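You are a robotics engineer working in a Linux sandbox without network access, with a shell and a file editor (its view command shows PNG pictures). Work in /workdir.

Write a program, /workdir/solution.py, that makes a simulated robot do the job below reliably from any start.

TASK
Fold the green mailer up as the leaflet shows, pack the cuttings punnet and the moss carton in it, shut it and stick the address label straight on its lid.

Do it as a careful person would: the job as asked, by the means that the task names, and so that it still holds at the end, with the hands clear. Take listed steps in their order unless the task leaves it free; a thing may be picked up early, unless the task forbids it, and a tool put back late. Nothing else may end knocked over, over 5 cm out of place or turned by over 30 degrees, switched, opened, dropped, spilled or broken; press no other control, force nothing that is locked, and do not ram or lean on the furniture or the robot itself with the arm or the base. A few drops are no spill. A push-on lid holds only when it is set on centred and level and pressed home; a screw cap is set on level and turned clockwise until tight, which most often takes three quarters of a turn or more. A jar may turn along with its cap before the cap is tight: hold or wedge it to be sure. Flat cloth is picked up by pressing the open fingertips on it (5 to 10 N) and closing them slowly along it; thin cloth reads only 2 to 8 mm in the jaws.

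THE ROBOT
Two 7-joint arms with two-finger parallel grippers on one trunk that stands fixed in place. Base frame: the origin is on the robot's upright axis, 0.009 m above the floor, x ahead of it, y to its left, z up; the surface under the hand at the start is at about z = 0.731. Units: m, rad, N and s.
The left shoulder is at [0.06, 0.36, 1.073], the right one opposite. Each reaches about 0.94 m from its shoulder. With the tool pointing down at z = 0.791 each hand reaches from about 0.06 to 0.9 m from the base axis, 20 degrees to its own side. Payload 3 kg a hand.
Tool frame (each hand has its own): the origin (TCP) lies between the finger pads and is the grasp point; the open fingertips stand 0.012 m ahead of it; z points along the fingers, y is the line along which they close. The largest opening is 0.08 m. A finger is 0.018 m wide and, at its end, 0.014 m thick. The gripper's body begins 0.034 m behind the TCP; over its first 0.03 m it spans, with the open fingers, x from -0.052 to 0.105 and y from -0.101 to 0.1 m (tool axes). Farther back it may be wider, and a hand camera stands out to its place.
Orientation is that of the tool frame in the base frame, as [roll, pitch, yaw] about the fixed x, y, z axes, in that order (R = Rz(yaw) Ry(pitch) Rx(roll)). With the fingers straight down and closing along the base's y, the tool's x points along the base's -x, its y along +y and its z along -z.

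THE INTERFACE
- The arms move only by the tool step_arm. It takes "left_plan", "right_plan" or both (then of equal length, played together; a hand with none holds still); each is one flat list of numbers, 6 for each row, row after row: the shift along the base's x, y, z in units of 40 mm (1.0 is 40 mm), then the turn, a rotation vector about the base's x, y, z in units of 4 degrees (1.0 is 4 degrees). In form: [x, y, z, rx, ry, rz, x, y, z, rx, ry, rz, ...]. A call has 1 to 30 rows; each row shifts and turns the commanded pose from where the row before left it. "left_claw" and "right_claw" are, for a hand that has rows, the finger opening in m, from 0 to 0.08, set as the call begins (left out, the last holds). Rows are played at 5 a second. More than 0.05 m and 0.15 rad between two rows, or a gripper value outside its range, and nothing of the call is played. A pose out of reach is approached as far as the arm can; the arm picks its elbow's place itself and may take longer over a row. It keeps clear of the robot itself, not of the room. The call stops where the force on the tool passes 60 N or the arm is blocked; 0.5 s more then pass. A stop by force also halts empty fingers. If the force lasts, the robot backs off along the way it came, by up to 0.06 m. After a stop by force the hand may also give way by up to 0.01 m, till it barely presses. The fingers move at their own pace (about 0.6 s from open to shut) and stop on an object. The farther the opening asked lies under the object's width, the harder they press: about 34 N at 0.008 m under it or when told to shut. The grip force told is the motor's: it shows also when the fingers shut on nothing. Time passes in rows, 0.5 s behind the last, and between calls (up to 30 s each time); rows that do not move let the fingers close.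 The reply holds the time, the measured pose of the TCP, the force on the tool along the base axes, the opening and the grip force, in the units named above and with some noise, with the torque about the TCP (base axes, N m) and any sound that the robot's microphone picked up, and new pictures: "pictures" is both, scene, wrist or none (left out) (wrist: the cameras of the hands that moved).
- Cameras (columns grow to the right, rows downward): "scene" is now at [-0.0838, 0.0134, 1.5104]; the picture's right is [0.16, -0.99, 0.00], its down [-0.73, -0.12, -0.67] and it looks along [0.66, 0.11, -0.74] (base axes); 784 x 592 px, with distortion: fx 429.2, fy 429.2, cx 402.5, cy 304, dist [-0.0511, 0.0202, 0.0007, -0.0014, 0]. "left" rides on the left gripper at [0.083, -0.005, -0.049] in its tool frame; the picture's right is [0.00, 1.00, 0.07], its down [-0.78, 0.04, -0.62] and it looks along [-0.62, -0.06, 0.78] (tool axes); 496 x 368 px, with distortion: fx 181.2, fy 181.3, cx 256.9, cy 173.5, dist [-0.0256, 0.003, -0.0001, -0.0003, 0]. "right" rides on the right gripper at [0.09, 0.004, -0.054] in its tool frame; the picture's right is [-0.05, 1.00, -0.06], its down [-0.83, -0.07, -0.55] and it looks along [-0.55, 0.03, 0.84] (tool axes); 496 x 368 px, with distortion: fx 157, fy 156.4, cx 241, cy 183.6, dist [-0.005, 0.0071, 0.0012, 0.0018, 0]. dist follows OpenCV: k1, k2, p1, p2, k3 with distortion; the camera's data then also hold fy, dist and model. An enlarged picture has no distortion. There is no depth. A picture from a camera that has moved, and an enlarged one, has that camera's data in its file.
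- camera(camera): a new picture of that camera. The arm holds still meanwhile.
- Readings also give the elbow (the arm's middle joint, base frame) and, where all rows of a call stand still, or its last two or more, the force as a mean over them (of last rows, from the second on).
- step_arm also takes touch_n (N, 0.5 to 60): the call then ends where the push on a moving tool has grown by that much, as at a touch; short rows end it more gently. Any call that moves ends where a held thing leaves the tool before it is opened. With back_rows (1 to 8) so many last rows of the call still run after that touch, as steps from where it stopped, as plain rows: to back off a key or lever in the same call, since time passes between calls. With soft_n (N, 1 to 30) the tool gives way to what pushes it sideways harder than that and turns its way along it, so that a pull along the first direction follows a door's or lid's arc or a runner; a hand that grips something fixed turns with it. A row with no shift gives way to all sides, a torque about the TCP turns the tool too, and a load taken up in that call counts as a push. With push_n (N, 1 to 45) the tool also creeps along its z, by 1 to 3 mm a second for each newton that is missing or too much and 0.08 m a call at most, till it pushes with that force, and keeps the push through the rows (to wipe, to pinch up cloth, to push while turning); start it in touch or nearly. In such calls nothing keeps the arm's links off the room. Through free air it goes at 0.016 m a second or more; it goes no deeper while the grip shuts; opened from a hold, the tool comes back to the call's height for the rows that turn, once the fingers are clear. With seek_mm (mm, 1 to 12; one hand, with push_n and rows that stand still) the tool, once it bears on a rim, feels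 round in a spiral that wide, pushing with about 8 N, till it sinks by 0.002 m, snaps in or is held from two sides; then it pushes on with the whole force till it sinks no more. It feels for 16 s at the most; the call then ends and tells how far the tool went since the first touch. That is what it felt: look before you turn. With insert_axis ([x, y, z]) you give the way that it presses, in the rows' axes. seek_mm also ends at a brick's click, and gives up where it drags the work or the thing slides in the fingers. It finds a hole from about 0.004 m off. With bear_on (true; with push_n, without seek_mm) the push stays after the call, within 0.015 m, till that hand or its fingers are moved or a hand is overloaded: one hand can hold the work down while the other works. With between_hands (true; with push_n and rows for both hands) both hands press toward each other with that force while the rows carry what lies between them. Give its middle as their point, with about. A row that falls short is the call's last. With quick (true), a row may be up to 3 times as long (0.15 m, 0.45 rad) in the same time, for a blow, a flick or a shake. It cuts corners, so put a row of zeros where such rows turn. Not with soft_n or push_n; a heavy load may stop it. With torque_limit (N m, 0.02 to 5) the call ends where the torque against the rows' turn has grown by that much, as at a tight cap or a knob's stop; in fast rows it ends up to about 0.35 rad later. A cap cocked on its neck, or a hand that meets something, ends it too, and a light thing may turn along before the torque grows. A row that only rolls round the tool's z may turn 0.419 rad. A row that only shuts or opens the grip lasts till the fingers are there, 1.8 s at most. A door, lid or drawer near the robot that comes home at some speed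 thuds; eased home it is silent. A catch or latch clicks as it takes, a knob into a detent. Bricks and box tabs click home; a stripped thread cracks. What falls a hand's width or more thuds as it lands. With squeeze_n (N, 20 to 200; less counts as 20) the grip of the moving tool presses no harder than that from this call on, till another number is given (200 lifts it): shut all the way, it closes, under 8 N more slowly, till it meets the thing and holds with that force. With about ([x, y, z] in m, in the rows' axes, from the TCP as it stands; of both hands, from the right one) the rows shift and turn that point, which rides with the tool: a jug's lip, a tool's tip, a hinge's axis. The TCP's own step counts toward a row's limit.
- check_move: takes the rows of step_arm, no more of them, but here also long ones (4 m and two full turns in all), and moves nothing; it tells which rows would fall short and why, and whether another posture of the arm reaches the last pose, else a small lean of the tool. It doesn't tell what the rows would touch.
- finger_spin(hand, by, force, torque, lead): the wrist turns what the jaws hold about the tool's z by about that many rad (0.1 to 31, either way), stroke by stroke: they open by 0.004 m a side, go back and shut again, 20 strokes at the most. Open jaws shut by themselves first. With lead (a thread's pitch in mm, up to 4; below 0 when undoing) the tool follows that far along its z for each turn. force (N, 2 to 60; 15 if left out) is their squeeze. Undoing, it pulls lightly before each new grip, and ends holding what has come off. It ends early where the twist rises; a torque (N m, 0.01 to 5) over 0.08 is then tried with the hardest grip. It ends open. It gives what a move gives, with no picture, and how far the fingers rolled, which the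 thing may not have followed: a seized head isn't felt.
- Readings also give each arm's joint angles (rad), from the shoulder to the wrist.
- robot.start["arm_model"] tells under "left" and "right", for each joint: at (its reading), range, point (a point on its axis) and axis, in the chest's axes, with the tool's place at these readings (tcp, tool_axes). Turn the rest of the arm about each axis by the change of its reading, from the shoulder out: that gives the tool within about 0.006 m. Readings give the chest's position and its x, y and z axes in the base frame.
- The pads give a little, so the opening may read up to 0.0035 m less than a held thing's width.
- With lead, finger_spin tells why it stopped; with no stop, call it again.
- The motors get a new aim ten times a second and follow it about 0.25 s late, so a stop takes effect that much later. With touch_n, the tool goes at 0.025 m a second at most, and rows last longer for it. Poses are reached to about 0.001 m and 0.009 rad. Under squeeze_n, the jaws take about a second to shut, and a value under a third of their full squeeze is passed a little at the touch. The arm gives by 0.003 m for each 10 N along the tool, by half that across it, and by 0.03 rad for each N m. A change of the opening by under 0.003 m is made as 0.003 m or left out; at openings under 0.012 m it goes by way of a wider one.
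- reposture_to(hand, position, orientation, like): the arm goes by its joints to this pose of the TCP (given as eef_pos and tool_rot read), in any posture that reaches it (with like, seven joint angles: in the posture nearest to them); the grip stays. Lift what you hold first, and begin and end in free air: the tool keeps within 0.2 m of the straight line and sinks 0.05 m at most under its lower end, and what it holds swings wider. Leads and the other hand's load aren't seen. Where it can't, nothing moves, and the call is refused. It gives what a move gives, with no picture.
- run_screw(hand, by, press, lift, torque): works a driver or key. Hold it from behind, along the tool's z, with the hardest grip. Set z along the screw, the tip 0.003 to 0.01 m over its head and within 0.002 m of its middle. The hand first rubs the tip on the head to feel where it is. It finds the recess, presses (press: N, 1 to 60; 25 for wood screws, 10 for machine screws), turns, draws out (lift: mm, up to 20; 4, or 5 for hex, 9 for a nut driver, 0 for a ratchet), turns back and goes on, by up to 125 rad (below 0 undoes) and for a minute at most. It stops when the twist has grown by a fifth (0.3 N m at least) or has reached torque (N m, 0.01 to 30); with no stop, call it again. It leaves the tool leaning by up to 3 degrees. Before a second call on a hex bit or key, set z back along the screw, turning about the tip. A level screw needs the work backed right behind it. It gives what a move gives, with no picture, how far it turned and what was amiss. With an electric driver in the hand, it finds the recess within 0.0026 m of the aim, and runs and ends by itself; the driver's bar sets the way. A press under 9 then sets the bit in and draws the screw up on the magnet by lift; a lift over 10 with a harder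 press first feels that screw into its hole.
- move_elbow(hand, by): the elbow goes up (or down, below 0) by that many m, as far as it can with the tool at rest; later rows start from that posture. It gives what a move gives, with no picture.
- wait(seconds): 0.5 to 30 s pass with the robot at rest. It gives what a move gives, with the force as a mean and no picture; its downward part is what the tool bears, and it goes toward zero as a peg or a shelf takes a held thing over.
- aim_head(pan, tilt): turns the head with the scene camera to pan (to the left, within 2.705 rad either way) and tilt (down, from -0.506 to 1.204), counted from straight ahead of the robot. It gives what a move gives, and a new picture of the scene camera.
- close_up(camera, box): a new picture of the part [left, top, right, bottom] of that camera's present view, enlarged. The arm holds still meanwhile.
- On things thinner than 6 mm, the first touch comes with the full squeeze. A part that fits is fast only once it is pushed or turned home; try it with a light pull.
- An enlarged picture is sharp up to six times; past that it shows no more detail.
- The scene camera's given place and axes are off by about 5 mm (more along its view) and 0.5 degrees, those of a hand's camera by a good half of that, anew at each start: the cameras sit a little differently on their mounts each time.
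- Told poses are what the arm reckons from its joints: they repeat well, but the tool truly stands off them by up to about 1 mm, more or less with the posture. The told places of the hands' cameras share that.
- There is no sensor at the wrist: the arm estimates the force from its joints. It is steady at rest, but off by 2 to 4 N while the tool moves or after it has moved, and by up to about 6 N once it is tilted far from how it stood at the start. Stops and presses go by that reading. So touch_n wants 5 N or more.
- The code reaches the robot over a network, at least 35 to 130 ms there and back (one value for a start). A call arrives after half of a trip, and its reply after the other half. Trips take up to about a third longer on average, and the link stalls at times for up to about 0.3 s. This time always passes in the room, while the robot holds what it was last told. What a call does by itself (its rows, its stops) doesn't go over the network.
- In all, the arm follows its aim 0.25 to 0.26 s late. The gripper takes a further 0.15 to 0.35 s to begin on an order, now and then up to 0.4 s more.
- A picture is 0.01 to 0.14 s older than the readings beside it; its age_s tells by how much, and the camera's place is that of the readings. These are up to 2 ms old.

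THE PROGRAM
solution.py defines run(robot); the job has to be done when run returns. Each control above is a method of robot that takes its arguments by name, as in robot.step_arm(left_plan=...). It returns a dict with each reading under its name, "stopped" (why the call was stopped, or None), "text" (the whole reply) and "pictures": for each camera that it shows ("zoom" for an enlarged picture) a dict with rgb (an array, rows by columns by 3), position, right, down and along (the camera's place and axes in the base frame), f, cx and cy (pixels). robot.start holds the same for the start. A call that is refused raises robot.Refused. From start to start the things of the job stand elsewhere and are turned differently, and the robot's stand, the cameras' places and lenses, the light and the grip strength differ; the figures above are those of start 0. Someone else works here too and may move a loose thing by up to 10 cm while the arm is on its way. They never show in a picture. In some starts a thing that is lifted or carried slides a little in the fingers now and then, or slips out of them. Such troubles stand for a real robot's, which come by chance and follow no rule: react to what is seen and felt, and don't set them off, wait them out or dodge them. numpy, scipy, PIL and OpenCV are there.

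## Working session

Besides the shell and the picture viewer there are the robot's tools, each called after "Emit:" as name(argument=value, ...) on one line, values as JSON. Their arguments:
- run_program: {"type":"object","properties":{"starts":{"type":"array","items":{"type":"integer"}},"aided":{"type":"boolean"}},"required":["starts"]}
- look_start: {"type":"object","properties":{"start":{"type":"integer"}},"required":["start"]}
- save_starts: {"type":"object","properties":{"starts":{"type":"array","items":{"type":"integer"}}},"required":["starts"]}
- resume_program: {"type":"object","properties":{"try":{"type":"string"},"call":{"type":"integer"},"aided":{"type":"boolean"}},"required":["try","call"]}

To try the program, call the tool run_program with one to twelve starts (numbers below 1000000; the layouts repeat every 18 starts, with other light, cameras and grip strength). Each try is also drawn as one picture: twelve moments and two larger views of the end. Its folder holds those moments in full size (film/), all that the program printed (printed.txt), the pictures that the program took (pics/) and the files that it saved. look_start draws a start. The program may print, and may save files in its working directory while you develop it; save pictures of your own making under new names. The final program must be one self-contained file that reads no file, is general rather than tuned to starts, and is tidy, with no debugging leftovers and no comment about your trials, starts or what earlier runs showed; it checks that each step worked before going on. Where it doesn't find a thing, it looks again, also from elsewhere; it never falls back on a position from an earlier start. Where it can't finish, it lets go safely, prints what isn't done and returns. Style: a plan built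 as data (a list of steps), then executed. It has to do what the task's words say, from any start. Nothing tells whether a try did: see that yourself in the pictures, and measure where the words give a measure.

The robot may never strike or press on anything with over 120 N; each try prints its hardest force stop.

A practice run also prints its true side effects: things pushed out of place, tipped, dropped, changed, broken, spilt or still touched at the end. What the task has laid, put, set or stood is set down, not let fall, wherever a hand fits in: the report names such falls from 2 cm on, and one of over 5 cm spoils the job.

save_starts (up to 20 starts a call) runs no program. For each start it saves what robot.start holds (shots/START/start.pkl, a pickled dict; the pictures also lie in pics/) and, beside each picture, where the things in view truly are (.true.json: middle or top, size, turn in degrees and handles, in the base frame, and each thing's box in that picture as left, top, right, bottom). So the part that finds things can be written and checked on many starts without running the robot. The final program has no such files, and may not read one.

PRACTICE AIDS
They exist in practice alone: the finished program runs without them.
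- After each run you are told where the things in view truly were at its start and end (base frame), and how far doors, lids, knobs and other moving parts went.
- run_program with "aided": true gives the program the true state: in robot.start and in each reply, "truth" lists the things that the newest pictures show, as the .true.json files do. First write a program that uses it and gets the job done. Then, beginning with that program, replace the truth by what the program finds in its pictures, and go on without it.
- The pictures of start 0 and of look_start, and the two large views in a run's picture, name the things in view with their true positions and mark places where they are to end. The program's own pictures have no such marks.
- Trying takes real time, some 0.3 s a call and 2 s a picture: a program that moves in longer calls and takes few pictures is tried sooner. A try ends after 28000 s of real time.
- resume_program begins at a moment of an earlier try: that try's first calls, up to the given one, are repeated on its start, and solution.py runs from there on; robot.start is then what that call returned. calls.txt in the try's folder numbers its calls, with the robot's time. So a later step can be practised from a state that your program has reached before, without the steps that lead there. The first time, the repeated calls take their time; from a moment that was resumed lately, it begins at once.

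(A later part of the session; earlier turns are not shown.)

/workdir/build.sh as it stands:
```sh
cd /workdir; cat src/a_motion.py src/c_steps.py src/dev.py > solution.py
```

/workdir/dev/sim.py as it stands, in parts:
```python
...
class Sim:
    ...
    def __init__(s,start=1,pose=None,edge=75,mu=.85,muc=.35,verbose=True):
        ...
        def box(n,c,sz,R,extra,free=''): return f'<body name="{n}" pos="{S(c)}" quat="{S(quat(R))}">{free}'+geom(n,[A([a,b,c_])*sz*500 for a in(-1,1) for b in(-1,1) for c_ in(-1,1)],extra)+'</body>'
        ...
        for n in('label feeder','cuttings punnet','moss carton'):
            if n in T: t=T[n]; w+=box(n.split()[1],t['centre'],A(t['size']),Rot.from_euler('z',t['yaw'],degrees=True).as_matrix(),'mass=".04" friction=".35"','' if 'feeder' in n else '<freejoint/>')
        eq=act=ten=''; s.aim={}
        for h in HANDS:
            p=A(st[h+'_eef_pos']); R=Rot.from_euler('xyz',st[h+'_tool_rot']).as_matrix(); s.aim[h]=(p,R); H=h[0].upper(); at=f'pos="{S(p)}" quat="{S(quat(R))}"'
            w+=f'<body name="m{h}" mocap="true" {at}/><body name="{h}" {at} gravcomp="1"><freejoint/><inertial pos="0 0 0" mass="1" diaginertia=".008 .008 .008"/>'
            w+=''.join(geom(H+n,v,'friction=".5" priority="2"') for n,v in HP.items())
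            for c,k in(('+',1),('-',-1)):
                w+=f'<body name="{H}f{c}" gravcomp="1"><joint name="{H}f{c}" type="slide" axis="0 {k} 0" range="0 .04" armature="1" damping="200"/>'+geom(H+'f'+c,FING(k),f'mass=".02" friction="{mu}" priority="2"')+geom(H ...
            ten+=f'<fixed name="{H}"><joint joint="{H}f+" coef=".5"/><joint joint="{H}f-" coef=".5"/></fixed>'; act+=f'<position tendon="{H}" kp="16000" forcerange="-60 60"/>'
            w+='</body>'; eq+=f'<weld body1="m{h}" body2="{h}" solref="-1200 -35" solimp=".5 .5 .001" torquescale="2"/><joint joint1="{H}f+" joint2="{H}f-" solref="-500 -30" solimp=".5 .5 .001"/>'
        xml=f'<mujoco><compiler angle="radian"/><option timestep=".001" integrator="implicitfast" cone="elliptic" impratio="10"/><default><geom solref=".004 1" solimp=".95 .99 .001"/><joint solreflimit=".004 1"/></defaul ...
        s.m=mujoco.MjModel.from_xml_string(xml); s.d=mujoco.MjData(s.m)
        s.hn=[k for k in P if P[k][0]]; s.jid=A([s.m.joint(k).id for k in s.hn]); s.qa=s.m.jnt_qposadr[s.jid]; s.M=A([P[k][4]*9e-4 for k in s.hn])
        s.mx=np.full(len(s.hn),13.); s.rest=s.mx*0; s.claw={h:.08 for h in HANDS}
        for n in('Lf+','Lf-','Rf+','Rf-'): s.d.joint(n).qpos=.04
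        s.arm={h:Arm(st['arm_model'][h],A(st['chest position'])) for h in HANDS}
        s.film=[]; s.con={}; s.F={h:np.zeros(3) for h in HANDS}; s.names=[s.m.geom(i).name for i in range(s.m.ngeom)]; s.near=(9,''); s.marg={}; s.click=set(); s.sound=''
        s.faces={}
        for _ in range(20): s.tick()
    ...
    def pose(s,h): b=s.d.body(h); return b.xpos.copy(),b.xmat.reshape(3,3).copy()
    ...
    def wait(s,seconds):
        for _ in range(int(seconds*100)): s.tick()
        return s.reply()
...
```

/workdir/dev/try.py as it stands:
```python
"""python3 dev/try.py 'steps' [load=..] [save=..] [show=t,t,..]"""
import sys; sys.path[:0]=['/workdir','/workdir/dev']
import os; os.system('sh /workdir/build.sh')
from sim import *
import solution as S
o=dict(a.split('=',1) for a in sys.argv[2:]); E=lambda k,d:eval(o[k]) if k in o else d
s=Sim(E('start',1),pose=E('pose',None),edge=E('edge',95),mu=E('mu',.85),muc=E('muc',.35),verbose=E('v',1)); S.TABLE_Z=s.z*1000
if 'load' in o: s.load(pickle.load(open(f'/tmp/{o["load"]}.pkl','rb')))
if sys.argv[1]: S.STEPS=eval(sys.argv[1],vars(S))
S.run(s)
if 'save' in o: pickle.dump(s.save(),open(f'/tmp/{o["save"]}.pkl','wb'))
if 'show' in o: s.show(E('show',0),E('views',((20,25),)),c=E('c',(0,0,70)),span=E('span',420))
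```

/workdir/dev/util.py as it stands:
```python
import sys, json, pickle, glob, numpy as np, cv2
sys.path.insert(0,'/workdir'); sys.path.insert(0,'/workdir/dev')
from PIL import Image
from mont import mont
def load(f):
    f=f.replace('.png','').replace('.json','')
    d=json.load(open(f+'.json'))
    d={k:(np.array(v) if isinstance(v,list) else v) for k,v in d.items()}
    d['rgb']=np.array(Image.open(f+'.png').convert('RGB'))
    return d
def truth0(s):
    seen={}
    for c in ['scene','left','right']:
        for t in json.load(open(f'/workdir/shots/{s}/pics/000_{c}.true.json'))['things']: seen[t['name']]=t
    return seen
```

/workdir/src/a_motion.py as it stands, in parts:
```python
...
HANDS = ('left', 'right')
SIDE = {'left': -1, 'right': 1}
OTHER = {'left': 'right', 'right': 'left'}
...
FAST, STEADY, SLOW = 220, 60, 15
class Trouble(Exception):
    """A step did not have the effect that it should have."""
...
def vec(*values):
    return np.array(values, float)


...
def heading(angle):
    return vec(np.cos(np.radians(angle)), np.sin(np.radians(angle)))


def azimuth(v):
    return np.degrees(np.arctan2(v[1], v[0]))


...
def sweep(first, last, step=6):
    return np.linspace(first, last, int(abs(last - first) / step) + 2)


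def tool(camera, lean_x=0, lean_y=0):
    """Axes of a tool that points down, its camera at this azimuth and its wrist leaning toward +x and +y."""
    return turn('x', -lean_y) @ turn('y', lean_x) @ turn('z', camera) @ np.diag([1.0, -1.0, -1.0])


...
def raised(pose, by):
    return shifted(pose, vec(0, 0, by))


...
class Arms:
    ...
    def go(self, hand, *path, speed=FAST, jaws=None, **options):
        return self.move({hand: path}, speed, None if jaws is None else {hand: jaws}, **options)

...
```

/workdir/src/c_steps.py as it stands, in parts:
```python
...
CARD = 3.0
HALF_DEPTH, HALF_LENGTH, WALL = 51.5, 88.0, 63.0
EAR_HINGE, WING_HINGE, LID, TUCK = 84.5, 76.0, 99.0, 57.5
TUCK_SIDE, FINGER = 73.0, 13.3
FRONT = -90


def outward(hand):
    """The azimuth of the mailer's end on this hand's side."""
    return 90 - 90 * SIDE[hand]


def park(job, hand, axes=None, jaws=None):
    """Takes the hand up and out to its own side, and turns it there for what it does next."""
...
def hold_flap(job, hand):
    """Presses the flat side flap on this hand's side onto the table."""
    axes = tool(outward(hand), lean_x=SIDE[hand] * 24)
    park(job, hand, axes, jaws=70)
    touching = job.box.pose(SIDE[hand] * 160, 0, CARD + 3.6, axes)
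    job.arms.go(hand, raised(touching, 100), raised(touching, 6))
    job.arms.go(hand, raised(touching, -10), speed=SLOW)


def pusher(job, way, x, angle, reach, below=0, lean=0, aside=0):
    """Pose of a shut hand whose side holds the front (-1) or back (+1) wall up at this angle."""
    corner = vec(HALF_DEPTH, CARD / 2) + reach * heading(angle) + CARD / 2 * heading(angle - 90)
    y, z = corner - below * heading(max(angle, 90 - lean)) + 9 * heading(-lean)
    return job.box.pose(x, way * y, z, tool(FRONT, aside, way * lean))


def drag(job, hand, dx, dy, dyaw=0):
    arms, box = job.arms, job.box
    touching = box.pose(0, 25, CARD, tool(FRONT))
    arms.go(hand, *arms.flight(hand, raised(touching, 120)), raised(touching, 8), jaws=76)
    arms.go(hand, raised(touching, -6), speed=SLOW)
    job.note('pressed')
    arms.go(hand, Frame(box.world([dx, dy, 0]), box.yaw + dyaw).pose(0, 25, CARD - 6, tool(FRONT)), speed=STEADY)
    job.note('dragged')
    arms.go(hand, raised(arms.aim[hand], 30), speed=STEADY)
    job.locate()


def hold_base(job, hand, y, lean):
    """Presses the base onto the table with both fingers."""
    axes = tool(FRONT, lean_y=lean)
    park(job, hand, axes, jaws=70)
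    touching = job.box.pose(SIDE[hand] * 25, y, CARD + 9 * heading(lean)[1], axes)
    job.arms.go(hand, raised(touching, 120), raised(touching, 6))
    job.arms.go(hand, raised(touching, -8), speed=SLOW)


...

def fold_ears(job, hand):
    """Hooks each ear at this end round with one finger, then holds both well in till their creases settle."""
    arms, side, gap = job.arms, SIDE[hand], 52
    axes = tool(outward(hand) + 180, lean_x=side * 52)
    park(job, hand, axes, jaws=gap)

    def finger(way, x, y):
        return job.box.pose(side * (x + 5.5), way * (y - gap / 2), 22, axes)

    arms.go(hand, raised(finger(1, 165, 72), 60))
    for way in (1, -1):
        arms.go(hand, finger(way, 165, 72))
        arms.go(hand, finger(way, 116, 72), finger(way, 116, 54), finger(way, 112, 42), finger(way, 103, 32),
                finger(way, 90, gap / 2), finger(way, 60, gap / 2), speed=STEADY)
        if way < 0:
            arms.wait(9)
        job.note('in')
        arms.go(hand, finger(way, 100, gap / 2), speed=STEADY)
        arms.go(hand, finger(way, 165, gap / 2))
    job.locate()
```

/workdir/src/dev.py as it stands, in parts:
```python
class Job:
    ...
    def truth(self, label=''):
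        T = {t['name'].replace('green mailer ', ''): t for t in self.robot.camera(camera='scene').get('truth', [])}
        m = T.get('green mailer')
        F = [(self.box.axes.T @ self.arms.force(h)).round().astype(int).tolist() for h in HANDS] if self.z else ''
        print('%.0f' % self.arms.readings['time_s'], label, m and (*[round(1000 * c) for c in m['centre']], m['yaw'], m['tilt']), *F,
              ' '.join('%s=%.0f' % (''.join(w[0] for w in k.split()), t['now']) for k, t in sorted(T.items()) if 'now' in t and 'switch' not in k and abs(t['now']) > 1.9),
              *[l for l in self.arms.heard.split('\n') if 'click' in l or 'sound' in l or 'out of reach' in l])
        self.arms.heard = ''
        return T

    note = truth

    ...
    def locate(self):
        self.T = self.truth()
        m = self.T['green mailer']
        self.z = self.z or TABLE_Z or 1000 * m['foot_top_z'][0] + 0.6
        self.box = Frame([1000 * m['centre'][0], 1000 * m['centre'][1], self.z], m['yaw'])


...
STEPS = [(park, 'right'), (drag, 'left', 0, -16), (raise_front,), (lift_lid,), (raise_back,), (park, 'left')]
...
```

View /tmp/m.png

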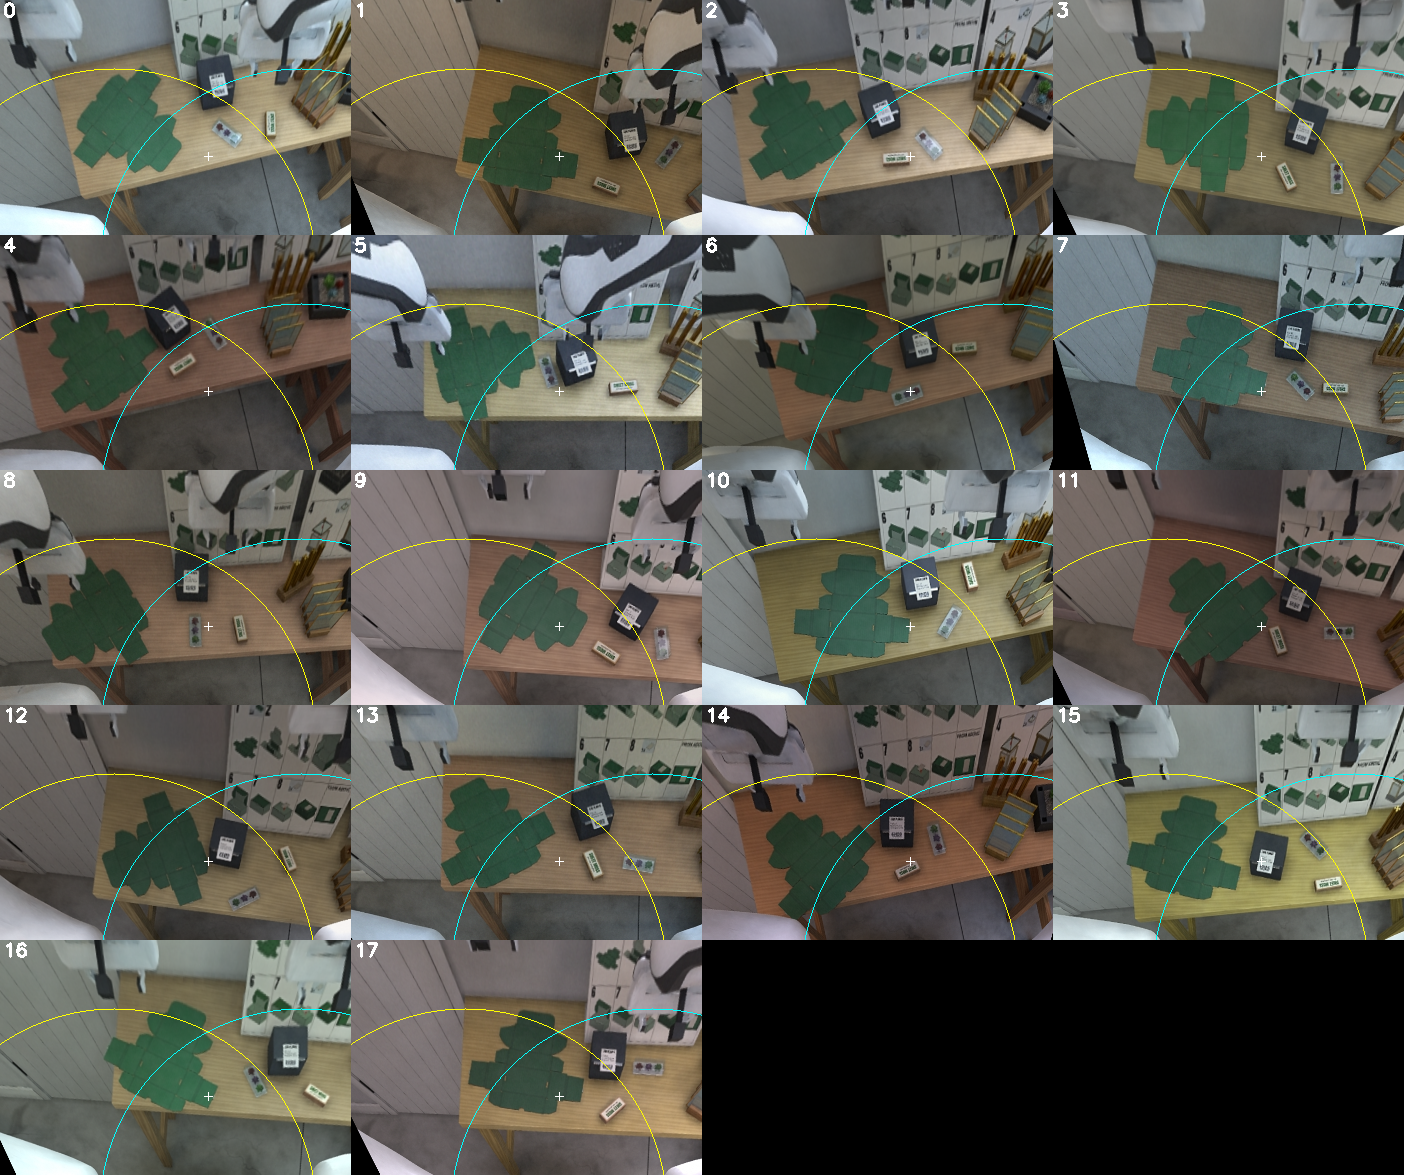

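```bash
cd /workdir && python3 - <<'E'
s=open('src/c_steps.py').read()
a=s.index('def pusher'); b=s.index('def drag')
s=s[:a]+'''def pusher(job, hand, x, corner, way, below, lean, aside):
    """Pose of a shut hand whose side lies against a card's edge (y, z) from the front (-1) or from behind (+1)."""
    camera, half = (0, FINGER) if hand == 'right' else (FRONT, 9)
    out, z = half * heading(-lean) - below * heading(90 - lean)
    return job.box.pose(x, corner[0] + way * out, corner[1] + z, tool(camera, aside, way * lean))


def wall_point(way, angle, reach):
    """The point (y, z) on the outer face of the front (-1) or back (+1) wall that lies this far from its hinge."""
    return (vec(HALF_DEPTH, CARD / 2) + reach * heading(angle) + CARD / 2 * heading(angle - 90)) * [way, 1]


'''+s[b:]
a=s.index('def hold_base'); b=s.index('def fold_ears')
new='''def hold_down(job, y):
    """Presses a flat panel onto the table with the left hand, which leans out of the right one's way."""
    touching = job.box.pose(-10, y - 7, CARD + 5.5, LEANING_BACK)
    job.arms.go('left', raised(touching, 40), raised(touching, 6))
    job.arms.go('left', raised(touching, -8), speed=SLOW)


def crease_walls(job):
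    """Scoops up the overhanging front edge twice: with the base held down, and with the back wall held down."""
    arms = job.arms
    park(job, 'right', tool(0, 0, -15), jaws=0)
    park(job, 'left', LEANING_BACK, jaws=70)
    for hold, hinge, angle in ((22, HALF_DEPTH, 75), (85, -HALF_DEPTH, 62)):
        hold_down(job, hold)
        job.locate()
        rest = job.angle('front wall') if hinge < 0 else 0
        edge = wall_point(-1, rest, WALL) * [-1, 1] - [hinge, 0]

        def at(a, overlap):
            corner = ((np.linalg.norm(edge) - overlap) * heading(azimuth(edge) + a) + [hinge, 0]) * [-1, 1]
            return pusher(job, 'right', 55, corner, -1, 15, 15, 0)

        arms.go('right', raised(at(0, -14), 110), at(0, -14))
        arms.go('right', *[at(a, 5) for a in sweep(0, angle)], speed=STEADY)
        arms.wait(4)
        job.note('up')
        arms.go('right', *[at(a, 5) for a in sweep(angle, 20, 10)], at(15, -20), speed=2 * STEADY)
        arms.go('right', raised(arms.aim['right'], 50))
        arms.go('left', raised(arms.aim['left'], 40), speed=STEADY)
    job.locate()


def raise_wall(job, hand, way):
    """Folds the creased wall well over and holds it there, so that it springs back to nearly upright."""
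    arms, length = job.arms, WALL + (LID + TUCK if way > 0 else 0)

    def at(angle, reach, below):
        lean = np.interp(angle, [45, 100], [0, 15]) if way > 0 else np.interp(angle, [45, 100], [15, 0])
        return pusher(job, hand, -20 if way > 0 else 45, wall_point(way, angle, reach - below), way, 0, lean,
                      np.interp(angle, [45, 100], [0, -20 if way > 0 else 0])) if angle > 90 - lean else \\
            pusher(job, hand, -20 if way > 0 else 45, wall_point(way, angle, reach), way, below, lean,
                   np.interp(angle, [45, 100], [0, -20 if way > 0 else 0]))

    park(job, hand, job.box.axes.T @ at(0, 0, 0)[1], jaws=0)
    hold_flap(job, OTHER[hand])
    job.locate()
    rest = job.angle('back wall' if way > 0 else 'front wall')
    if rest < 15:
        raise Trouble('the wall stayed flat')
    beside = at(rest, length + 14, 15)
    arms.go(hand, raised(beside, 90), beside)
    arms.go(hand, *[at(a, length - np.interp(a, [rest, 70], [4, 1]), 15) for a in sweep(rest, 126)], speed=2 * STEADY)
    job.note('over')
    arms.go(hand, at(126, 52, 0), speed=2 * STEADY)
    arms.go(hand, at(132, 52, 0), at(140, 52, 0), at(150, 52, 0), speed=SLOW)
    arms.wait(10)
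    job.note('held')
    arms.go(hand, at(126, 52, 0), *[at(a, length, 15) for a in sweep(122, 66, 10)], speed=2 * STEADY)
    arms.go(hand, raised(arms.aim[hand], 60))
    job.locate()


'''
s=s[:a]+new+s[b:]
s=s.replace("FRONT = -90\n","FRONT = -90\nLEANING_BACK = tool(FRONT, lean_y=38)\n")
s=s.replace("job.arms.go(hand, raised(touching, 100), raised(touching, 6))","job.arms.go(hand, raised(touching, 100), raised(touching, 60))\n    job.arms.go(hand, raised(touching, 6), speed=STEADY)")
open('src/c_steps.py','w').write(s)
d=open('src/dev.py').read()
d=d[:d.index('STEPS =')]+"STEPS = [(park, 'right'), (drag, 'left', 0, -16), (crease_walls,), (raise_wall, 'left', 1), (raise_wall, 'right', -1), (fold_ears, 'right'), (hold_flap, 'right'), (fold_ears, 'left'), (park, 'left')]\n"+d[d.index('\n\ndef run'):]
d=d.replace("        self.arms.heard = ''\n","        self.arms.heard = ''\n        open('joints.txt', 'a').write('%.0f %s\\n' % (self.arms.readings['time_s'], [np.round(self.arms.readings[h + '_joint angles'], 1).tolist() for h in HANDS]))\n")
open('src/dev.py','w').write(d)
E
rm -f joints.txt; time python3 dev/try.py '' save=a | tail -n +9
```

```text
   [ Lf/base:20 ]
20  (472, 147, 736, -99.0, 0) [0, 0, 19] [0, 0, 0] 
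   [ Lf/base:23 Rf/fw:13 (0.017, 'cam/body') ]
29 up (475, 147, 736, -98.0, 0) [0, 4, 20] [0, -5, 6] fw=74
   [ Lf/base:22 Rf/fw:4 Lf/bw:20 (0.017, 'cam/body') ]
36  (475, 147, 737, -98.0, 0) [0, 0, 20] [0, 0, 0] fw=35
   [ Lf/bw:21 Rf/fw:9 (-0.005, 'side-/body') ]
47 up (497, 144, 779, -97.6, 55) [0, 1, 20] [0, -2, 1] bw=54 fw=60
   [ Rf/fw:2 Lf/bw:20 (-0.005, 'side-/body') ]
51  (479, 146, 756, -97.6, 22) [0, 0, 0] [0, 0, 0] bw=22 fw=35
   [ Rf/riw:28 ]
63  (475, 147, 737, -97.5, 0) [0, 0, 0] [-1, 0, 28] bw=22 fw=35 riw=2
   [ Rf/riw:28 Lf/tf:7 ]
70 over (470, 149, 737, -96.0, 0) [0, 1, 1] [-2, 0, 23] bw=117 fw=35 l=12 tf=3
   [ Lf/tf:2 Rf/riw:26 Lf/l:3 Lcam/tf:2 lbe/low:7 Lcam/l:2 base/rbe:38 base/lbe:38 rbe/row:7 Lf/bw:10 ]
84 held (461, 150, 737, -93.4, 0) [0, 3, 9] [-1, 0, 25] bw=140 fw=35 lbe=-13 rbe=-13
   [ base/rbe:14 base/lbe:14 Lf/bw:6 rbe/row:1 lbe/low:2 Rf/riw:27 Lcam/l:1 Lcam/tf:1 Lf/l:1 Lf/tf:1 ]
90  (460, 151, 737, -93.0, 0) [0, 0, 0] [0, 0, 24] bw=69 fw=35 lbe=-9 rbe=-9
   [ Rf/riw:24 Lf/liw:26 ]
102  (460, 150, 737, -93.0, 0) [1, 0, 26] [0, 0, 0] bw=69 fw=35 lbe=-9 liw=2 lwt=-2 rbe=-9
   [ Lf/liw:28 Rf/fw:12 ]
109 over (477, 149, 737, -87.7, 0) [0, 1, 26] [1, -2, 4] bw=69 fw=100 lbe=-9 rbe=-9
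   [ Rf/fw:6 Lf/liw:27 ]
122 held (508, 152, 737, -78.0, 0) [-1, 1, 24] [1, -4, 6] bw=69 fw=90 lbe=-9 rbe=-9
   [ Rf/fw:2 Lf/lwt:6 Lf/liw:23 ]
125  (507, 152, 737, -78.1, 0) [-1, 0, 23] [0, 0, 0] bw=69 fw=50 lbe=-9 rbe=-9
   [ Lf/lwt:15 Lf/liw:28 Rf/rbe:11 Rcam/rlw:1 rbe/row:0 Rbody/rbe:22 Rf/bw:10 ]
138 in (492, 166, 737, -81.0, 0) [-18, -1, 26] [26, 3, 4] bw=99 fw=50 lbe=-9 l=-3 rbe=10
   [ Rf/bw:10 Rcam/rlw:1 Rbody/rbe:19 Rf/rbe:11 Lf/lwt:18 Lf/liw:15 Lf/low:9 Rbody/rlw:2 ]
153 in (491, 166, 737, -81.4, 0) [-9, 0, 24] [10, 3, 6] bw=59 fw=50 lbe=-8 l=2 rbe=-11 rlw=7
   [ Rbody/rlw:2 Rbody/rbe:6 Lf/low:20 Lf/liw:15 ]
156  (491, 166, 737, -81.3, 0) [0, 0, 21] [0, 0, 0] bw=69 fw=50 lbe=-9 rbe=-4
   [ Lf/low:20 Lf/liw:16 Rf/riw:27 Lbody/llw:1 Lf/lbe:8 Lcam/llw:1 Lbody/lbe:22 Lf/bw:16 Rf/rwt:14 ]
181 in (482, 148, 737, -77.9, 0) [-25, 3, 4] [19, -2, 24] bw=98 fw=50 lbe=7 rbe=-4
   [ Lf/bw:16 Lcam/llw:0 Lbody/lbe:10 Lf/lbe:11 Rf/rwt:17 Rf/riw:11 Lbody/llw:5 ]
196 in (480, 148, 738, -77.6, 1) [-11, 2, 4] [6, 0, 24] bw=57 fw=50 lbe=-15 llw=6 l=2 rbe=-4
   [ Lbody/llw:1 Lbody/lbe:5 Rf/row:16 Rf/rwt:12 ]
199  (480, 148, 737, -77.7, 0) [0, 0, 0] [0, 0, 27] bw=69 fw=50 lbe=-9 rbe=-4
real	0m32.596s
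user	0m32.677s
sys	0m0.088s
```

```bash
cd /workdir && sed -i 's/impratio="10"/impratio="60"/' dev/sim.py && cat > dev/steps.py <<'E'
import sys,os
d=open('/workdir/src/dev.py').read()
d=d[:d.index('STEPS =')]+'STEPS = '+sys.argv[1]+'\n'+d[d.index('\n\ndef run'):]
open('/workdir/src/dev.py','w').write(d); os.system('sh /workdir/build.sh')
E
python3 dev/steps.py "[(park, 'right'), (drag, 'left', 0, -16), (crease_walls,), (raise_wall, 'left', 1), (raise_wall, 'right', -1)]"; rm -f joints.txt; time python3 dev/try.py '' save=a v=0 | tail -n 8; cat joints.txt | tail -12
```

```text
63  (473, 147, 737, -98.2, 0) [0, 0, 0] [-1, 0, 25] bw=22 fw=35 riw=2
70 over (469, 149, 737, -97.1, 0) [1, 0, 1] [-4, -1, 24] bw=117 fw=35 l=12 tf=3
84 held (467, 150, 737, -96.2, 0) [-1, 2, 9] [5, -1, 7] bw=146 fw=35 lbe=-21 rbe=-24
90  (466, 151, 737, -96.1, 0) [0, 0, 0] [-3, 0, 25] bw=74 fw=35 lbe=-15 rbe=-17
102  (466, 151, 737, -96.0, 0) [2, 0, 24] [0, 0, 0] bw=74 fw=35 lbe=-15 rbe=-17
109 over (476, 150, 737, -93.1, 0) [5, 1, 26] [0, -3, 5] bw=74 fw=111 lbe=-15 rbe=-17
122 held (485, 148, 737, -90.3, 0) [2, 1, 24] [0, -1, 7] bw=74 fw=128 lbe=-15 rbe=-17
125  (486, 148, 737, -89.9, 0) [2, 1, 24] [0, 0, 0] bw=74 fw=67 lbe=-15 rbe=-17
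29 [[0.3, 0.7, 0.1, 1.9, 0.1, 1.2, 0.2], [0.7, 0.6, 0.2, 2.1, -0.8, 0.5, 0.3]]
36 [[0.3, 0.9, 0.1, 1.6, 0.0, 1.3, 0.2], [0.8, 0.5, 0.2, 2.2, -0.8, 0.5, 0.4]]
47 [[0.3, 0.9, 0.1, 1.6, 0.0, 1.3, 0.2], [0.6, 0.4, 0.2, 2.1, -0.6, 0.6, -0.1]]
51 [[0.3, 0.8, 0.1, 1.6, 0.0, 1.4, 0.2], [0.8, 0.3, 0.3, 2.2, -0.6, 0.6, 0.2]]
63 [[-0.0, -0.0, -0.0, 2.6, -0.0, 0.5, -0.2], [1.1, 0.6, -0.3, 2.2, 1.7, 0.4, -2.2]]
70 [[0.1, -0.0, 0.2, 2.6, 0.5, 0.9, -0.2], [1.1, 0.6, -0.3, 2.2, 1.7, 0.4, -2.2]]
84 [[0.1, 0.5, 0.2, 2.3, 0.5, 0.6, -0.2], [1.1, 0.6, -0.3, 2.2, 1.7, 0.4, -2.2]]
90 [[0.2, 0.3, 0.1, 1.9, 0.1, 1.0, 0.1], [1.1, 0.6, -0.3, 2.2, 1.7, 0.4, -2.2]]
102 [[-0.1, 0.5, 0.2, 2.5, 1.0, 0.4, -2.6], [1.1, -0.0, -0.4, 2.7, -0.6, 0.3, -0.3]]
109 [[-0.1, 0.5, 0.2, 2.5, 1.0, 0.4, -2.6], [0.8, 0.6, 0.1, 2.0, -0.1, 0.5, -0.5]]
122 [[-0.1, 0.5, 0.2, 2.5, 1.0, 0.4, -2.6], [0.8, 0.6, 0.1, 2.0, -0.1, 0.5, -0.5]]
125 [[-0.1, 0.5, 0.2, 2.5, 1.0, 0.4, -2.6], [1.0, 0.4, -0.0, 2.2, -0.3, 0.5, -0.2]]
real	0m30.097s
user	0m30.188s
sys	0m0.096s
```

Emit:
run_program(starts=[1], aided=true)

```text
start 1: the program ran to its end; ended at 49 s after 32 calls; force stops 0; side effects: pk box front is still touched; pk box back is still touched; picture: runs/022_start1/film.png
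truly, at the start (base frame, m): green mailer middle [0.487, 0.145, 0.736], turned -99.0 degrees; cuttings punnet middle [0.497, -0.423, 0.746], turned -39.0 degrees; green mailer inside top [0.491, 0.144, 0.738], turned -99.0 degrees; moss carton middle [0.371, -0.183, 0.743], turned 68.0 degrees; address label middle [0.491, -0.254, 0.81], turned -81.0 degrees; label feeder middle [0.536, -0.247, 0.772], turned -81.0 degrees; mailer leaflet middle [0.689, -0.357, 0.876], turned -103.0 degrees; light switch rocker middle [0.873, 0.11, 1.188], turned to 7.0 degrees (shut -7.0, open 7.0); green mailer right inner wall middle [0.457, -0.042, 0.736], turned to -0.0 degrees (shut 90.0, open 0.0); green mailer back wall middle [0.57, 0.131, 0.736], turned to -0.0 degrees (shut 90.0, open 0.0); green mailer left back ear middle [0.585, 0.238, 0.736], turned to 0.0 degrees (shut 90.0, open 0.0); green mailer lid middle [0.65, 0.118, 0.736], turned to -0.0 degrees (shut 90.0, open 0.0); green mailer left lid wing middle [0.666, 0.217, 0.736], turned to 0.0 degrees (shut 90.0, open 0.0); green mailer right wall top middle [0.463, -0.008, 0.736], turned to -0.0 degrees (shut 90.0, open 0.0); clear pane middle [0.295, -0.527, 0.793], turned -138.0 degrees; green mailer left outer wall middle [0.507, 0.263, 0.736], turned to -0.0 degrees (shut 90.0, open 0.0)
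truly, at the end (base frame, m): green mailer middle [0.497, 0.143, 0.777], turned -99.0 degrees; cuttings punnet middle [0.497, -0.423, 0.746], turned -39.0 degrees; green mailer inside top [0.5, 0.142, 0.774], turned -99.0 degrees; moss carton middle [0.371, -0.183, 0.743], turned 68.0 degrees; address label middle [0.491, -0.254, 0.81], turned -81.0 degrees; green mailer back wall middle [0.56, 0.133, 0.736], turned to 50.4 degrees (shut 90.0, open 0.0); green mailer right front ear middle [0.459, 0.04, 0.844], turned to 0.0 degrees (shut 90.0, open 0.0); green mailer front wall middle [0.476, 0.146, 0.845], turned to 61.1 degrees (shut 90.0, open 0.0); green mailer lid middle [0.64, 0.12, 0.736], turned to 0.4 degrees (shut 90.0, open 0.0); green mailer left back ear middle [0.575, 0.239, 0.736], turned to 0.0 degrees (shut 90.0, open 0.0); green mailer right back ear middle [0.542, 0.027, 0.736], turned to 0.0 degrees (shut 90.0, open 0.0); green mailer right outer wall middle [0.478, 0.024, 0.777], turned to 1.1 degrees (shut 90.0, open 0.0); green mailer left lid wing middle [0.656, 0.219, 0.736], turned to 0.1 degrees (shut 90.0, open 0.0); green mailer left outer wall middle [0.516, 0.261, 0.777], turned to 1.1 degrees (shut 90.0, open 0.0); green mailer right lid wing middle [0.625, 0.021, 0.736], turned to 0.0 degrees (shut 90.0, open 0.0); green mailer right wall top middle [0.474, -0.01, 0.777], turned to -0.0 degrees (shut 90.0, open 0.0)
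truly, parts that move: light switch rocker turns from -7 (shut) to 7 (open) degrees: 7 at the start, 7 to 7 on the way, 7 at the end; green mailer right inner wall turns from 90 (shut) to 0 (open) degrees: -0 at the start, -0 to -0 on the way, -0 at the end; green mailer back wall turns from 90 (shut) to 0 (open) degrees: -0 at the start, -0 to 50.4 on the way, 50.4 at the end; green mailer left back ear turns from 90 (shut) to 0 (open) degrees: 0 at the start, 0 to 0 on the way, 0 at the end; green mailer lid turns from 90 (shut) to 0 (open) degrees: -0 at the start, -0 to 0.4 on the way, 0.4 at the end; green mailer left lid wing turns from 90 (shut) to 0 (open) degrees: 0 at the start, 0 to 0.1 on the way, 0.1 at the end; green mailer right wall top turns from 90 (shut) to 0 (open) degrees: -0 at the start, -0 to -0 on the way, -0 at the end; green mailer left outer wall turns from 90 (shut) to 0 (open) degrees: -0 at the start, -0 to 1.1 on the way, 1.1 at the end
1  (487, 145, 736, -99.0, 0) 
9 pressed (488, 144, 736, -99.0, 0) [2, -3, 15] [-1, 0, -1] 
10 dragged (475, 146, 736, -99.0, 0) [0, 1, 13] [-1, 0, -1] 
12  (473, 147, 736, -99.0, 0) [1, -2, 0] [-1, 0, -1] 
22  (474, 146, 736, -99.0, 0) [0, -5, 20] [0, 1, 1] 
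33 up (478, 146, 736, -99.0, 0) [-1, 2, 17] [1, -3, 5] fw=72
41  (477, 146, 736, -99.0, 0) [-1, -5, 18] [-1, 1, 0] fw=31
TROUBLE crease_walls a pose is out of reach for the right hand
48  (497, 143, 777, -99.0, 51) [0, -2, 18] [-2, 1, 0] bw=50 fw=61 right hand out of reach, approached as far as the arm can: row 24 (row 24: the arm would meet the other arm; short by 0.004 m and 0.0 rad)
```

```bash
cd /workdir && cat runs/022_start1/joints.txt | tail -4; python3 - <<'E'
s=open('src/c_steps.py').read()
s=s.replace("job.box.pose(-10, y - 7","job.box.pose(-28, y - 7")
s=s.replace("return pusher(job, 'right', 55, corner, -1, 15, 15, 0)","return pusher(job, 'right', 62, corner, -1, 15, 15 + corner[1] / 20, 8 if hinge < 0 else 0)")
open('src/c_steps.py','w').write(s)
E
python3 dev/try.py '' save=a | tail -n +11 | cut -c1-150
```

```text
22 [[0.2, 0.7, 0.2, 1.9, 0.0, 1.2, 0.2], [0.4, -0.0, 0.2, 2.7, -0.5, 0.4, -0.3]]
33 [[0.2, 0.7, 0.1, 1.9, 0.1, 1.2, 0.2], [0.7, 0.6, 0.3, 2.1, -0.9, 0.5, 0.3]]
41 [[0.3, 0.9, 0.1, 1.6, 0.0, 1.3, 0.2], [0.8, 0.5, 0.3, 2.2, -0.9, 0.5, 0.4]]
48 [[0.3, 0.9, 0.1, 1.6, 0.0, 1.3, 0.2], [0.5, 0.4, 0.3, 2.1, -0.7, 0.6, -0.0]]
   [ Lf/base:21 Rf/fw:10 ]
29 up (474, 147, 736, -98.1, 0) [-1, 5, 20] [1, -6, 7] fw=73
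   [ Lf/base:20 Rf/fw:5 Lf/bw:20 ]
36  (473, 147, 737, -98.3, 0) [0, 0, 20] [0, 0, 0] fw=35
   [ Lf/bw:21 Rf/fw:9 (0.012, 'side-/body') ]
47 up (497, 143, 780, -97.8, 56) [0, 2, 20] [1, -2, 1] bw=56 fw=59
   [ Rf/fw:2 Lf/bw:21 (0.012, 'side-/body') ]
51  (478, 146, 757, -97.8, 23) [0, 0, 0] [0, 0, 0] bw=23 fw=35
   [ Rf/riw:24 ('r', (-0.052, 1)) ]
63  (474, 147, 737, -97.6, 0) [0, 0, 0] [2, 0, 7] bw=23 fw=35 riw=2
   [ Rf/riw:28 Lf/tf:7 ]
70 over (470, 149, 737, -96.6, 0) [0, 1, 0] [-3, -1, 22] bw=117 fw=35 l=12 riw=2 tf=3
   [ Lf/tf:2 Rf/riw:27 Lf/l:3 Lcam/tf:2 lbe/low:8 Lcam/l:2 base/rbe:48 base/lbe:48 rbe/row:8 Lf/bw:11 ]
84 held (467, 150, 737, -95.7, 0) [0, 3, 9] [-3, -1, 25] bw=146 fw=35 lbe=-21 rbe=-25
   [ base/rbe:24 base/lbe:34 Lf/bw:7 lbe/low:1 Lbody/lbe:0 Rf/riw:27 Lcam/l:1 Lcam/tf:1 Lf/tf:1 ]
90  (467, 151, 737, -95.6, 0) [0, 0, 0] [-3, 0, 26] bw=74 fw=35 lbe=-15 rbe=-18
   [ Rf/riw:26 Lf/liw:25 ]
102  (467, 150, 737, -95.6, 0) [-2, 0, 7] [0, 0, 0] bw=74 fw=35 lbe=-15 rbe=-18
   [ Lf/liw:27 Rf/fw:12 ('r', (-0.041, 1)) ]
108 over (476, 149, 737, -92.6, 0) [2, 1, 25] [0, -3, 5] bw=74 fw=110 lbe=-15 rbe=-18
   [ Rf/fw:6 Lf/liw:27 rfe/row:1 base/rfe:2 base/lfe:2 lfe/low:1 ('r', (-0.014, 1)) ]
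121 held (485, 148, 737, -89.8, 0) [2, 1, 26] [0, -2, 6] bw=74 fw=128 lbe=-15 rbe=-18
   [ base/rfe:1 base/lfe:1 Rf/fw:4 rfe/row:0 lfe/low:0 Lf/liw:26 ('r', (-0.023, 1)) ]
124  (486, 147, 737, -89.4, 0) [2, 1, 25] [0, 0, 0] bw=74 fw=66 lbe=-15 rbe=-18
```

Emit:
run_program(starts=[1], aided=true)

```text
start 1: the program ran to its end; ended at 143 s after 73 calls; force stops 0; side effects: pk box left inner is still touched; picture: runs/023_start1/film.png
truly, at the start (base frame, m): green mailer middle [0.487, 0.145, 0.736], turned -99.0 degrees; cuttings punnet middle [0.497, -0.423, 0.746], turned -39.0 degrees; green mailer inside top [0.491, 0.144, 0.738], turned -99.0 degrees; moss carton middle [0.371, -0.183, 0.743], turned 68.0 degrees; address label middle [0.491, -0.254, 0.81], turned -81.0 degrees; label feeder middle [0.536, -0.247, 0.772], turned -81.0 degrees; mailer leaflet middle [0.689, -0.357, 0.876], turned -103.0 degrees; light switch rocker middle [0.873, 0.11, 1.188], turned to 7.0 degrees (shut -7.0, open 7.0); green mailer right inner wall middle [0.457, -0.042, 0.736], turned to -0.0 degrees (shut 90.0, open 0.0); green mailer back wall middle [0.57, 0.131, 0.736], turned to -0.0 degrees (shut 90.0, open 0.0); green mailer left back ear middle [0.585, 0.238, 0.736], turned to 0.0 degrees (shut 90.0, open 0.0); green mailer lid middle [0.65, 0.118, 0.736], turned to -0.0 degrees (shut 90.0, open 0.0); green mailer left lid wing middle [0.666, 0.217, 0.736], turned to 0.0 degrees (shut 90.0, open 0.0); green mailer right wall top middle [0.463, -0.008, 0.736], turned to -0.0 degrees (shut 90.0, open 0.0); clear pane middle [0.295, -0.527, 0.793], turned -138.0 degrees; green mailer left outer wall middle [0.507, 0.263, 0.736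], turned to -0.0 degrees (shut 90.0, open 0.0)
truly, at the end (base frame, m): green mailer middle [0.484, 0.147, 0.736], turned -97.0 degrees; green mailer inside top [0.488, 0.146, 0.738], turned -97.0 degrees; moss carton middle [0.371, -0.183, 0.743], turned 68.0 degrees; address label middle [0.491, -0.254, 0.81], turned -81.0 degrees; green mailer left wall top middle [0.502, 0.301, 0.736], turned to -0.4 degrees (shut 90.0, open 0.0); green mailer left inner wall middle [0.506, 0.334, 0.736], turned to 0.4 degrees (shut 90.0, open 0.0); green mailer left outer wall middle [0.498, 0.266, 0.736], turned to 0.0 degrees (shut 90.0, open 0.0); green mailer left front ear middle [0.442, 0.26, 0.766], turned to -0.8 degrees (shut 90.0, open 0.0); green mailer left back ear middle [0.557, 0.246, 0.765], turned to -4.5 degrees (shut 90.0, open 0.0); green mailer front wall middle [0.43, 0.153, 0.767], turned to 83.4 degrees (shut 90.0, open 0.0); green mailer right front ear middle [0.417, 0.046, 0.766], turned to -0.8 degrees (shut 90.0, open 0.0); green mailer left lid wing middle [0.573, 0.237, 0.846], turned to 0.1 degrees (shut 90.0, open 0.0); green mailer right outer wall middle [0.471, 0.028, 0.736], turned to 0.0 degrees (shut 90.0, open 0.0); green mailer back wall middle [0.543, 0.14, 0.767], turned to 76.1 degrees (shut 90.0, open 0.0); green mailer lid middle [0.562, 0.138, 0.846], turned to 1.1 degrees (shut 90.0, open 0.0); green mailer right lid wing middle [0.55, 0.038, 0.846], turned to 0.0 degrees (shut 90.0, open 0.0)
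truly, parts that move: light switch rocker turns from -7 (shut) to 7 (open) degrees: 7 at the start, 7 to 7 on the way, 7 at the end; green mailer right inner wall turns from 90 (shut) to 0 (open) degrees: -0 at the start, -0 to 0.5 on the way, 0.4 at the end; green mailer back wall turns from 90 (shut) to 0 (open) degrees: -0 at the start, -0 to 144.7 on the way, 76.1 at the end; green mailer left back ear turns from 90 (shut) to 0 (open) degrees: 0 at the start, -18.2 to 0 on the way, -4.5 at the end; green mailer lid turns from 90 (shut) to 0 (open) degrees: -0 at the start, -0 to 9 on the way, 1.1 at the end; green mailer left lid wing turns from 90 (shut) to 0 (open) degrees: 0 at the start, 0 to 0.1 on the way, 0.1 at the end; green mailer right wall top turns from 90 (shut) to 0 (open) degrees: -0 at the start, -0.4 to -0 on the way, -0.4 at the end; green mailer left outer wall turns from 90 (shut) to 0 (open) degrees: -0 at the start, -0.3 to 1.5 on the way, 0 at the end
1  (487, 145, 736, -99.0, 0) 
9 pressed (488, 144, 736, -99.0, 0) [2, -3, 15] [0, 0, 0] 
10 dragged (476, 146, 736, -99.0, 0) [1, 3, 12] [0, 0, 0] 
12  (474, 147, 736, -99.0, 0) [1, -2, 0] [0, 0, 0] 
24  (475, 146, 736, -99.0, 0) [1, -5, 20] [0, 0, 0] 
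35 up (479, 146, 736, -99.0, 0) [-1, 5, 18] [0, -4, 3] fw=71
43  (478, 146, 736, -99.0, 0) [0, -6, 18] [0, 1, -1] fw=30
55 up (500, 142, 778, -99.0, 53) [1, -1, 17] [-2, 2, 2] bw=52 fw=61
60  (483, 145, 758, -99.0, 24) [1, -1, 0] [-2, 3, 1] bw=24 fw=39
73  (479, 146, 736, -98.0, 0) [1, 0, 1] [0, 2, 26] bw=24 fw=39
80 over (477, 147, 736, -98.0, 0) [1, -1, 0] [0, 2, 26] bw=120 fw=38 l=9 tf=3
96 held (478, 147, 736, -98.0, 0) [-1, 2, 9] [0, 4, 27] bw=145 fw=38 lbe=-18 rbe=-18
102  (478, 147, 736, -98.0, 0) [0, -2, 1] [0, 3, 28] bw=85 fw=38 rbe=-4
117  (479, 146, 736, -98.0, 0) [1, -7, 25] [0, 3, 0] bw=85 fw=38 lbe=-4
124 over (484, 146, 736, -97.0, 0) [2, -1, 24] [-1, -1, 4] bw=84 fw=118 lbe=-4 rbe=-4
138 held (486, 146, 736, -96.0, 0) [2, 0, 23] [1, -1, 6] bw=76 fw=140 lbe=-4 lfe=-8 rbe=-4 rfe=-8
142  (485, 147, 736, -97.0, 0) [1, -1, 23] [0, 2, 0] bw=76 fw=83 lbe=-4
```

```bash
cd /workdir && cat runs/023_start1/joints.txt | tail -8
python3 - <<'E'
s=open('dev/try.py').read()
s=s.replace("if sys.argv[1]:","""for k,(q,mx) in E('fold',{}).items():
    i=s.hn.index(k); s.d.qpos[s.qa[i]]=np.radians(q); s.mx[i]=mx; s.rest[i]=q-.055*mx
    if k[1:]=='iw' and q>85: s.click.add(k[0])
if sys.argv[1]:""")
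open('dev/try.py','w').write(s)
s=open('dev/sim.py').read()
s=s.replace('''friction="{mu}" priority="2"')+geom''','''friction="{mu} .012" condim="4" priority="2"')+geom''')
open('dev/sim.py','w').write(s)
s=open('src/c_steps.py').read()
a=s.index('def fold_ears')
s=s[:a]+'''def fold_ears(job, hand):
    """Hooks each ear at this end round with one finger, then holds both well in till their creases settle."""
    arms, side = job.arms, SIDE[hand]
    axes = tool(outward(hand) + 180, lean_x=side * 55)
    park(job, hand, axes, jaws=80)

    def at(x, y):
        return job.box.pose(side * x, y, 25, axes)

    arms.go(hand, raised(at(165, 40), 60))
    for way in (1, -1):
        arms.go(hand, at(160, way * 40), jaws=80)
        arms.go(hand, at(120, way * 40), speed=STEADY)
        arms.go(hand, at(120, way * 34), at(114, way * 22), at(108, way * 16), speed=STEADY / 2, jaws=0)
        arms.wait(2)
        job.note('hooked')
        arms.go(hand, at(160, way * 16), speed=2 * STEADY)
    arms.go(hand, at(160, 0), jaws=80)
    arms.go(hand, at(116, 0), speed=STEADY)
    arms.go(hand, at(100, 0), at(64, 0), speed=STEADY / 2, jaws=48)
    arms.wait(10)
    job.note('in')
    arms.go(hand, at(100, 0), speed=STEADY / 2, jaws=30)
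    arms.go(hand, at(170, 0))
    job.locate()
'''
open('src/c_steps.py','w').write(s)
E
python3 dev/try.py "[(park,'right'),(hold_flap,'left'),(fold_ears,'right'),(hold_flap,'right'),(fold_ears,'left')]" "fold={'fw':(83,140),'bw':(80,140)}" save=b "pose=(.485,.147,-97)" | cut -c1-170; tail -3 runs/023_start1/calls.txt
```

```text
73 [[-0.1, 0.0, -0.0, 2.6, -0.0, 0.6, -0.2], [2.7, -1.0, -2.3, 2.2, -1.6, 0.2, 0.2]]
80 [[0.1, -0.0, 0.3, 2.6, 0.5, 0.9, -0.2], [2.7, -1.0, -2.3, 2.2, -1.6, 0.3, 0.2]]
96 [[0.1, 0.5, 0.2, 2.3, 0.5, 0.6, -0.2], [2.7, -1.0, -2.3, 2.2, -1.6, 0.3, 0.2]]
102 [[0.1, 0.3, 0.2, 1.9, 0.1, 1.1, 0.1], [2.7, -1.0, -2.3, 2.2, -1.6, 0.3, 0.2]]
117 [[-0.3, 0.5, 0.3, 2.4, 0.8, 0.4, -2.4], [2.2, -0.5, -1.6, 2.6, -1.2, 0.7, 0.1]]
124 [[-0.3, 0.5, 0.3, 2.4, 0.8, 0.4, -2.4], [1.2, 0.6, -0.3, 2.0, 0.4, 0.6, -0.8]]
138 [[-0.3, 0.5, 0.3, 2.4, 0.8, 0.4, -2.4], [1.2, 0.7, -0.3, 2.0, 0.4, 0.6, -0.8]]
142 [[-0.3, 0.5, 0.3, 2.4, 0.8, 0.4, -2.4], [1.6, 0.5, -0.6, 2.2, 0.2, 0.5, -0.5]]
   [  ]
1  (485, 147, 736, -97.0, 0) bw=72 fw=76
   [ Lf/liw:27 Rf/rbe:71 Rcam/rlw:2 ]
28 hooked (463, 159, 737, -104.0, 0) [-8, -2, 23] [9, 6, 1] bw=90 fw=75 l=-7 rbe=-7 rlw=-16
   [ Rcam/rlw:4 Rf/rbe:85 Lf/lwt:12 Lf/liw:27 Rbody/rbe:5 ]
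35 hooked (439, 141, 737, -111.5, 0) [-9, 0, 23] [14, -2, 2] bw=90 fw=75 l=-15 rbe=-14 rlw=-12
   [ Rf/bw:1 Rcam/rlw:3 Rbody/rbe:43 Rf/rbe:85 Lf/liw:30 Lf/table:9 Rstick/rlw:1 Lf/lwt:17 Lf/low:20 ]
51 in (442, 184, 736, -113.7, 0) [-19, 1, 25] [29, -1, 16] bw=73 fw=75 l=-9 rbe=-18 rlw=-9
   [ Rstick/rlw:0 Rbody/rbe:14 Lf/low:18 Lf/lwt:7 Lf/liw:7 Rbody/rlw:2 Rf/rbe:4 ]
53  (443, 181, 737, -113.2, 0) [-4, 1, 25] [0, 0, 0] bw=68 fw=75 l=-9 rbe=-11 rlw=-8
   [ Lf/low:16 Lf/lwt:7 Lf/liw:7 Rf/riw:28 Lf/lbe:74 Lcam/llw:2 ]
79 hooked (417, 182, 737, -106.7, 0) [-13, 1, 1] [8, -2, 23] bw=90 fw=75 lbe=-6 llw=-8 l=-14 rbe=-11 rlw=-8
   [ Lcam/llw:3 Lf/lbe:84 Rf/rwt:10 Rf/riw:28 Lbody/lbe:7 ]
86 hooked (406, 211, 737, -99.5, 0) [-15, 0, 3] [10, 0, 23] bw=90 fw=75 lbe=-14 llw=-6 l=-17 rbe=-11 rlw=-8
   [ Lf/bw:13 Lcam/llw:4 Lstick/llw:1 Lbody/lbe:25 Lf/lbe:70 Rf/riw:32 Rf/table:4 Lbody/llw:12 Lbody/lfe:1 rfe/row:4 lbe/low:6 ]
101 in (430, 200, 740, -107.9, 2) [-28, 2, 10] [19, -2, 23] bw=92 fw=62 lbe=83 lfe=-10 l=-9 rbe=-11 riw=2 rlw=-8 rwt=-2
   [ base/lbe:3 rfe/row:2 Lbody/lfe:1 Lf/bw:31 Lbody/llw:16 lbe/low:3 Lbody/lbe:17 Lf/lbe:30 Rf/riw:27 ]
104  (430, 208, 737, -106.9, 0) [0, 0, 0] [-4, -2, 23] bw=68 fw=75 lbe=42 lfe=-4 llw=-2 l=-11 rbe=-11 rlw=-8
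71 141.9 s step_arm
72 142.1 s camera
73 143.2 s wait
```

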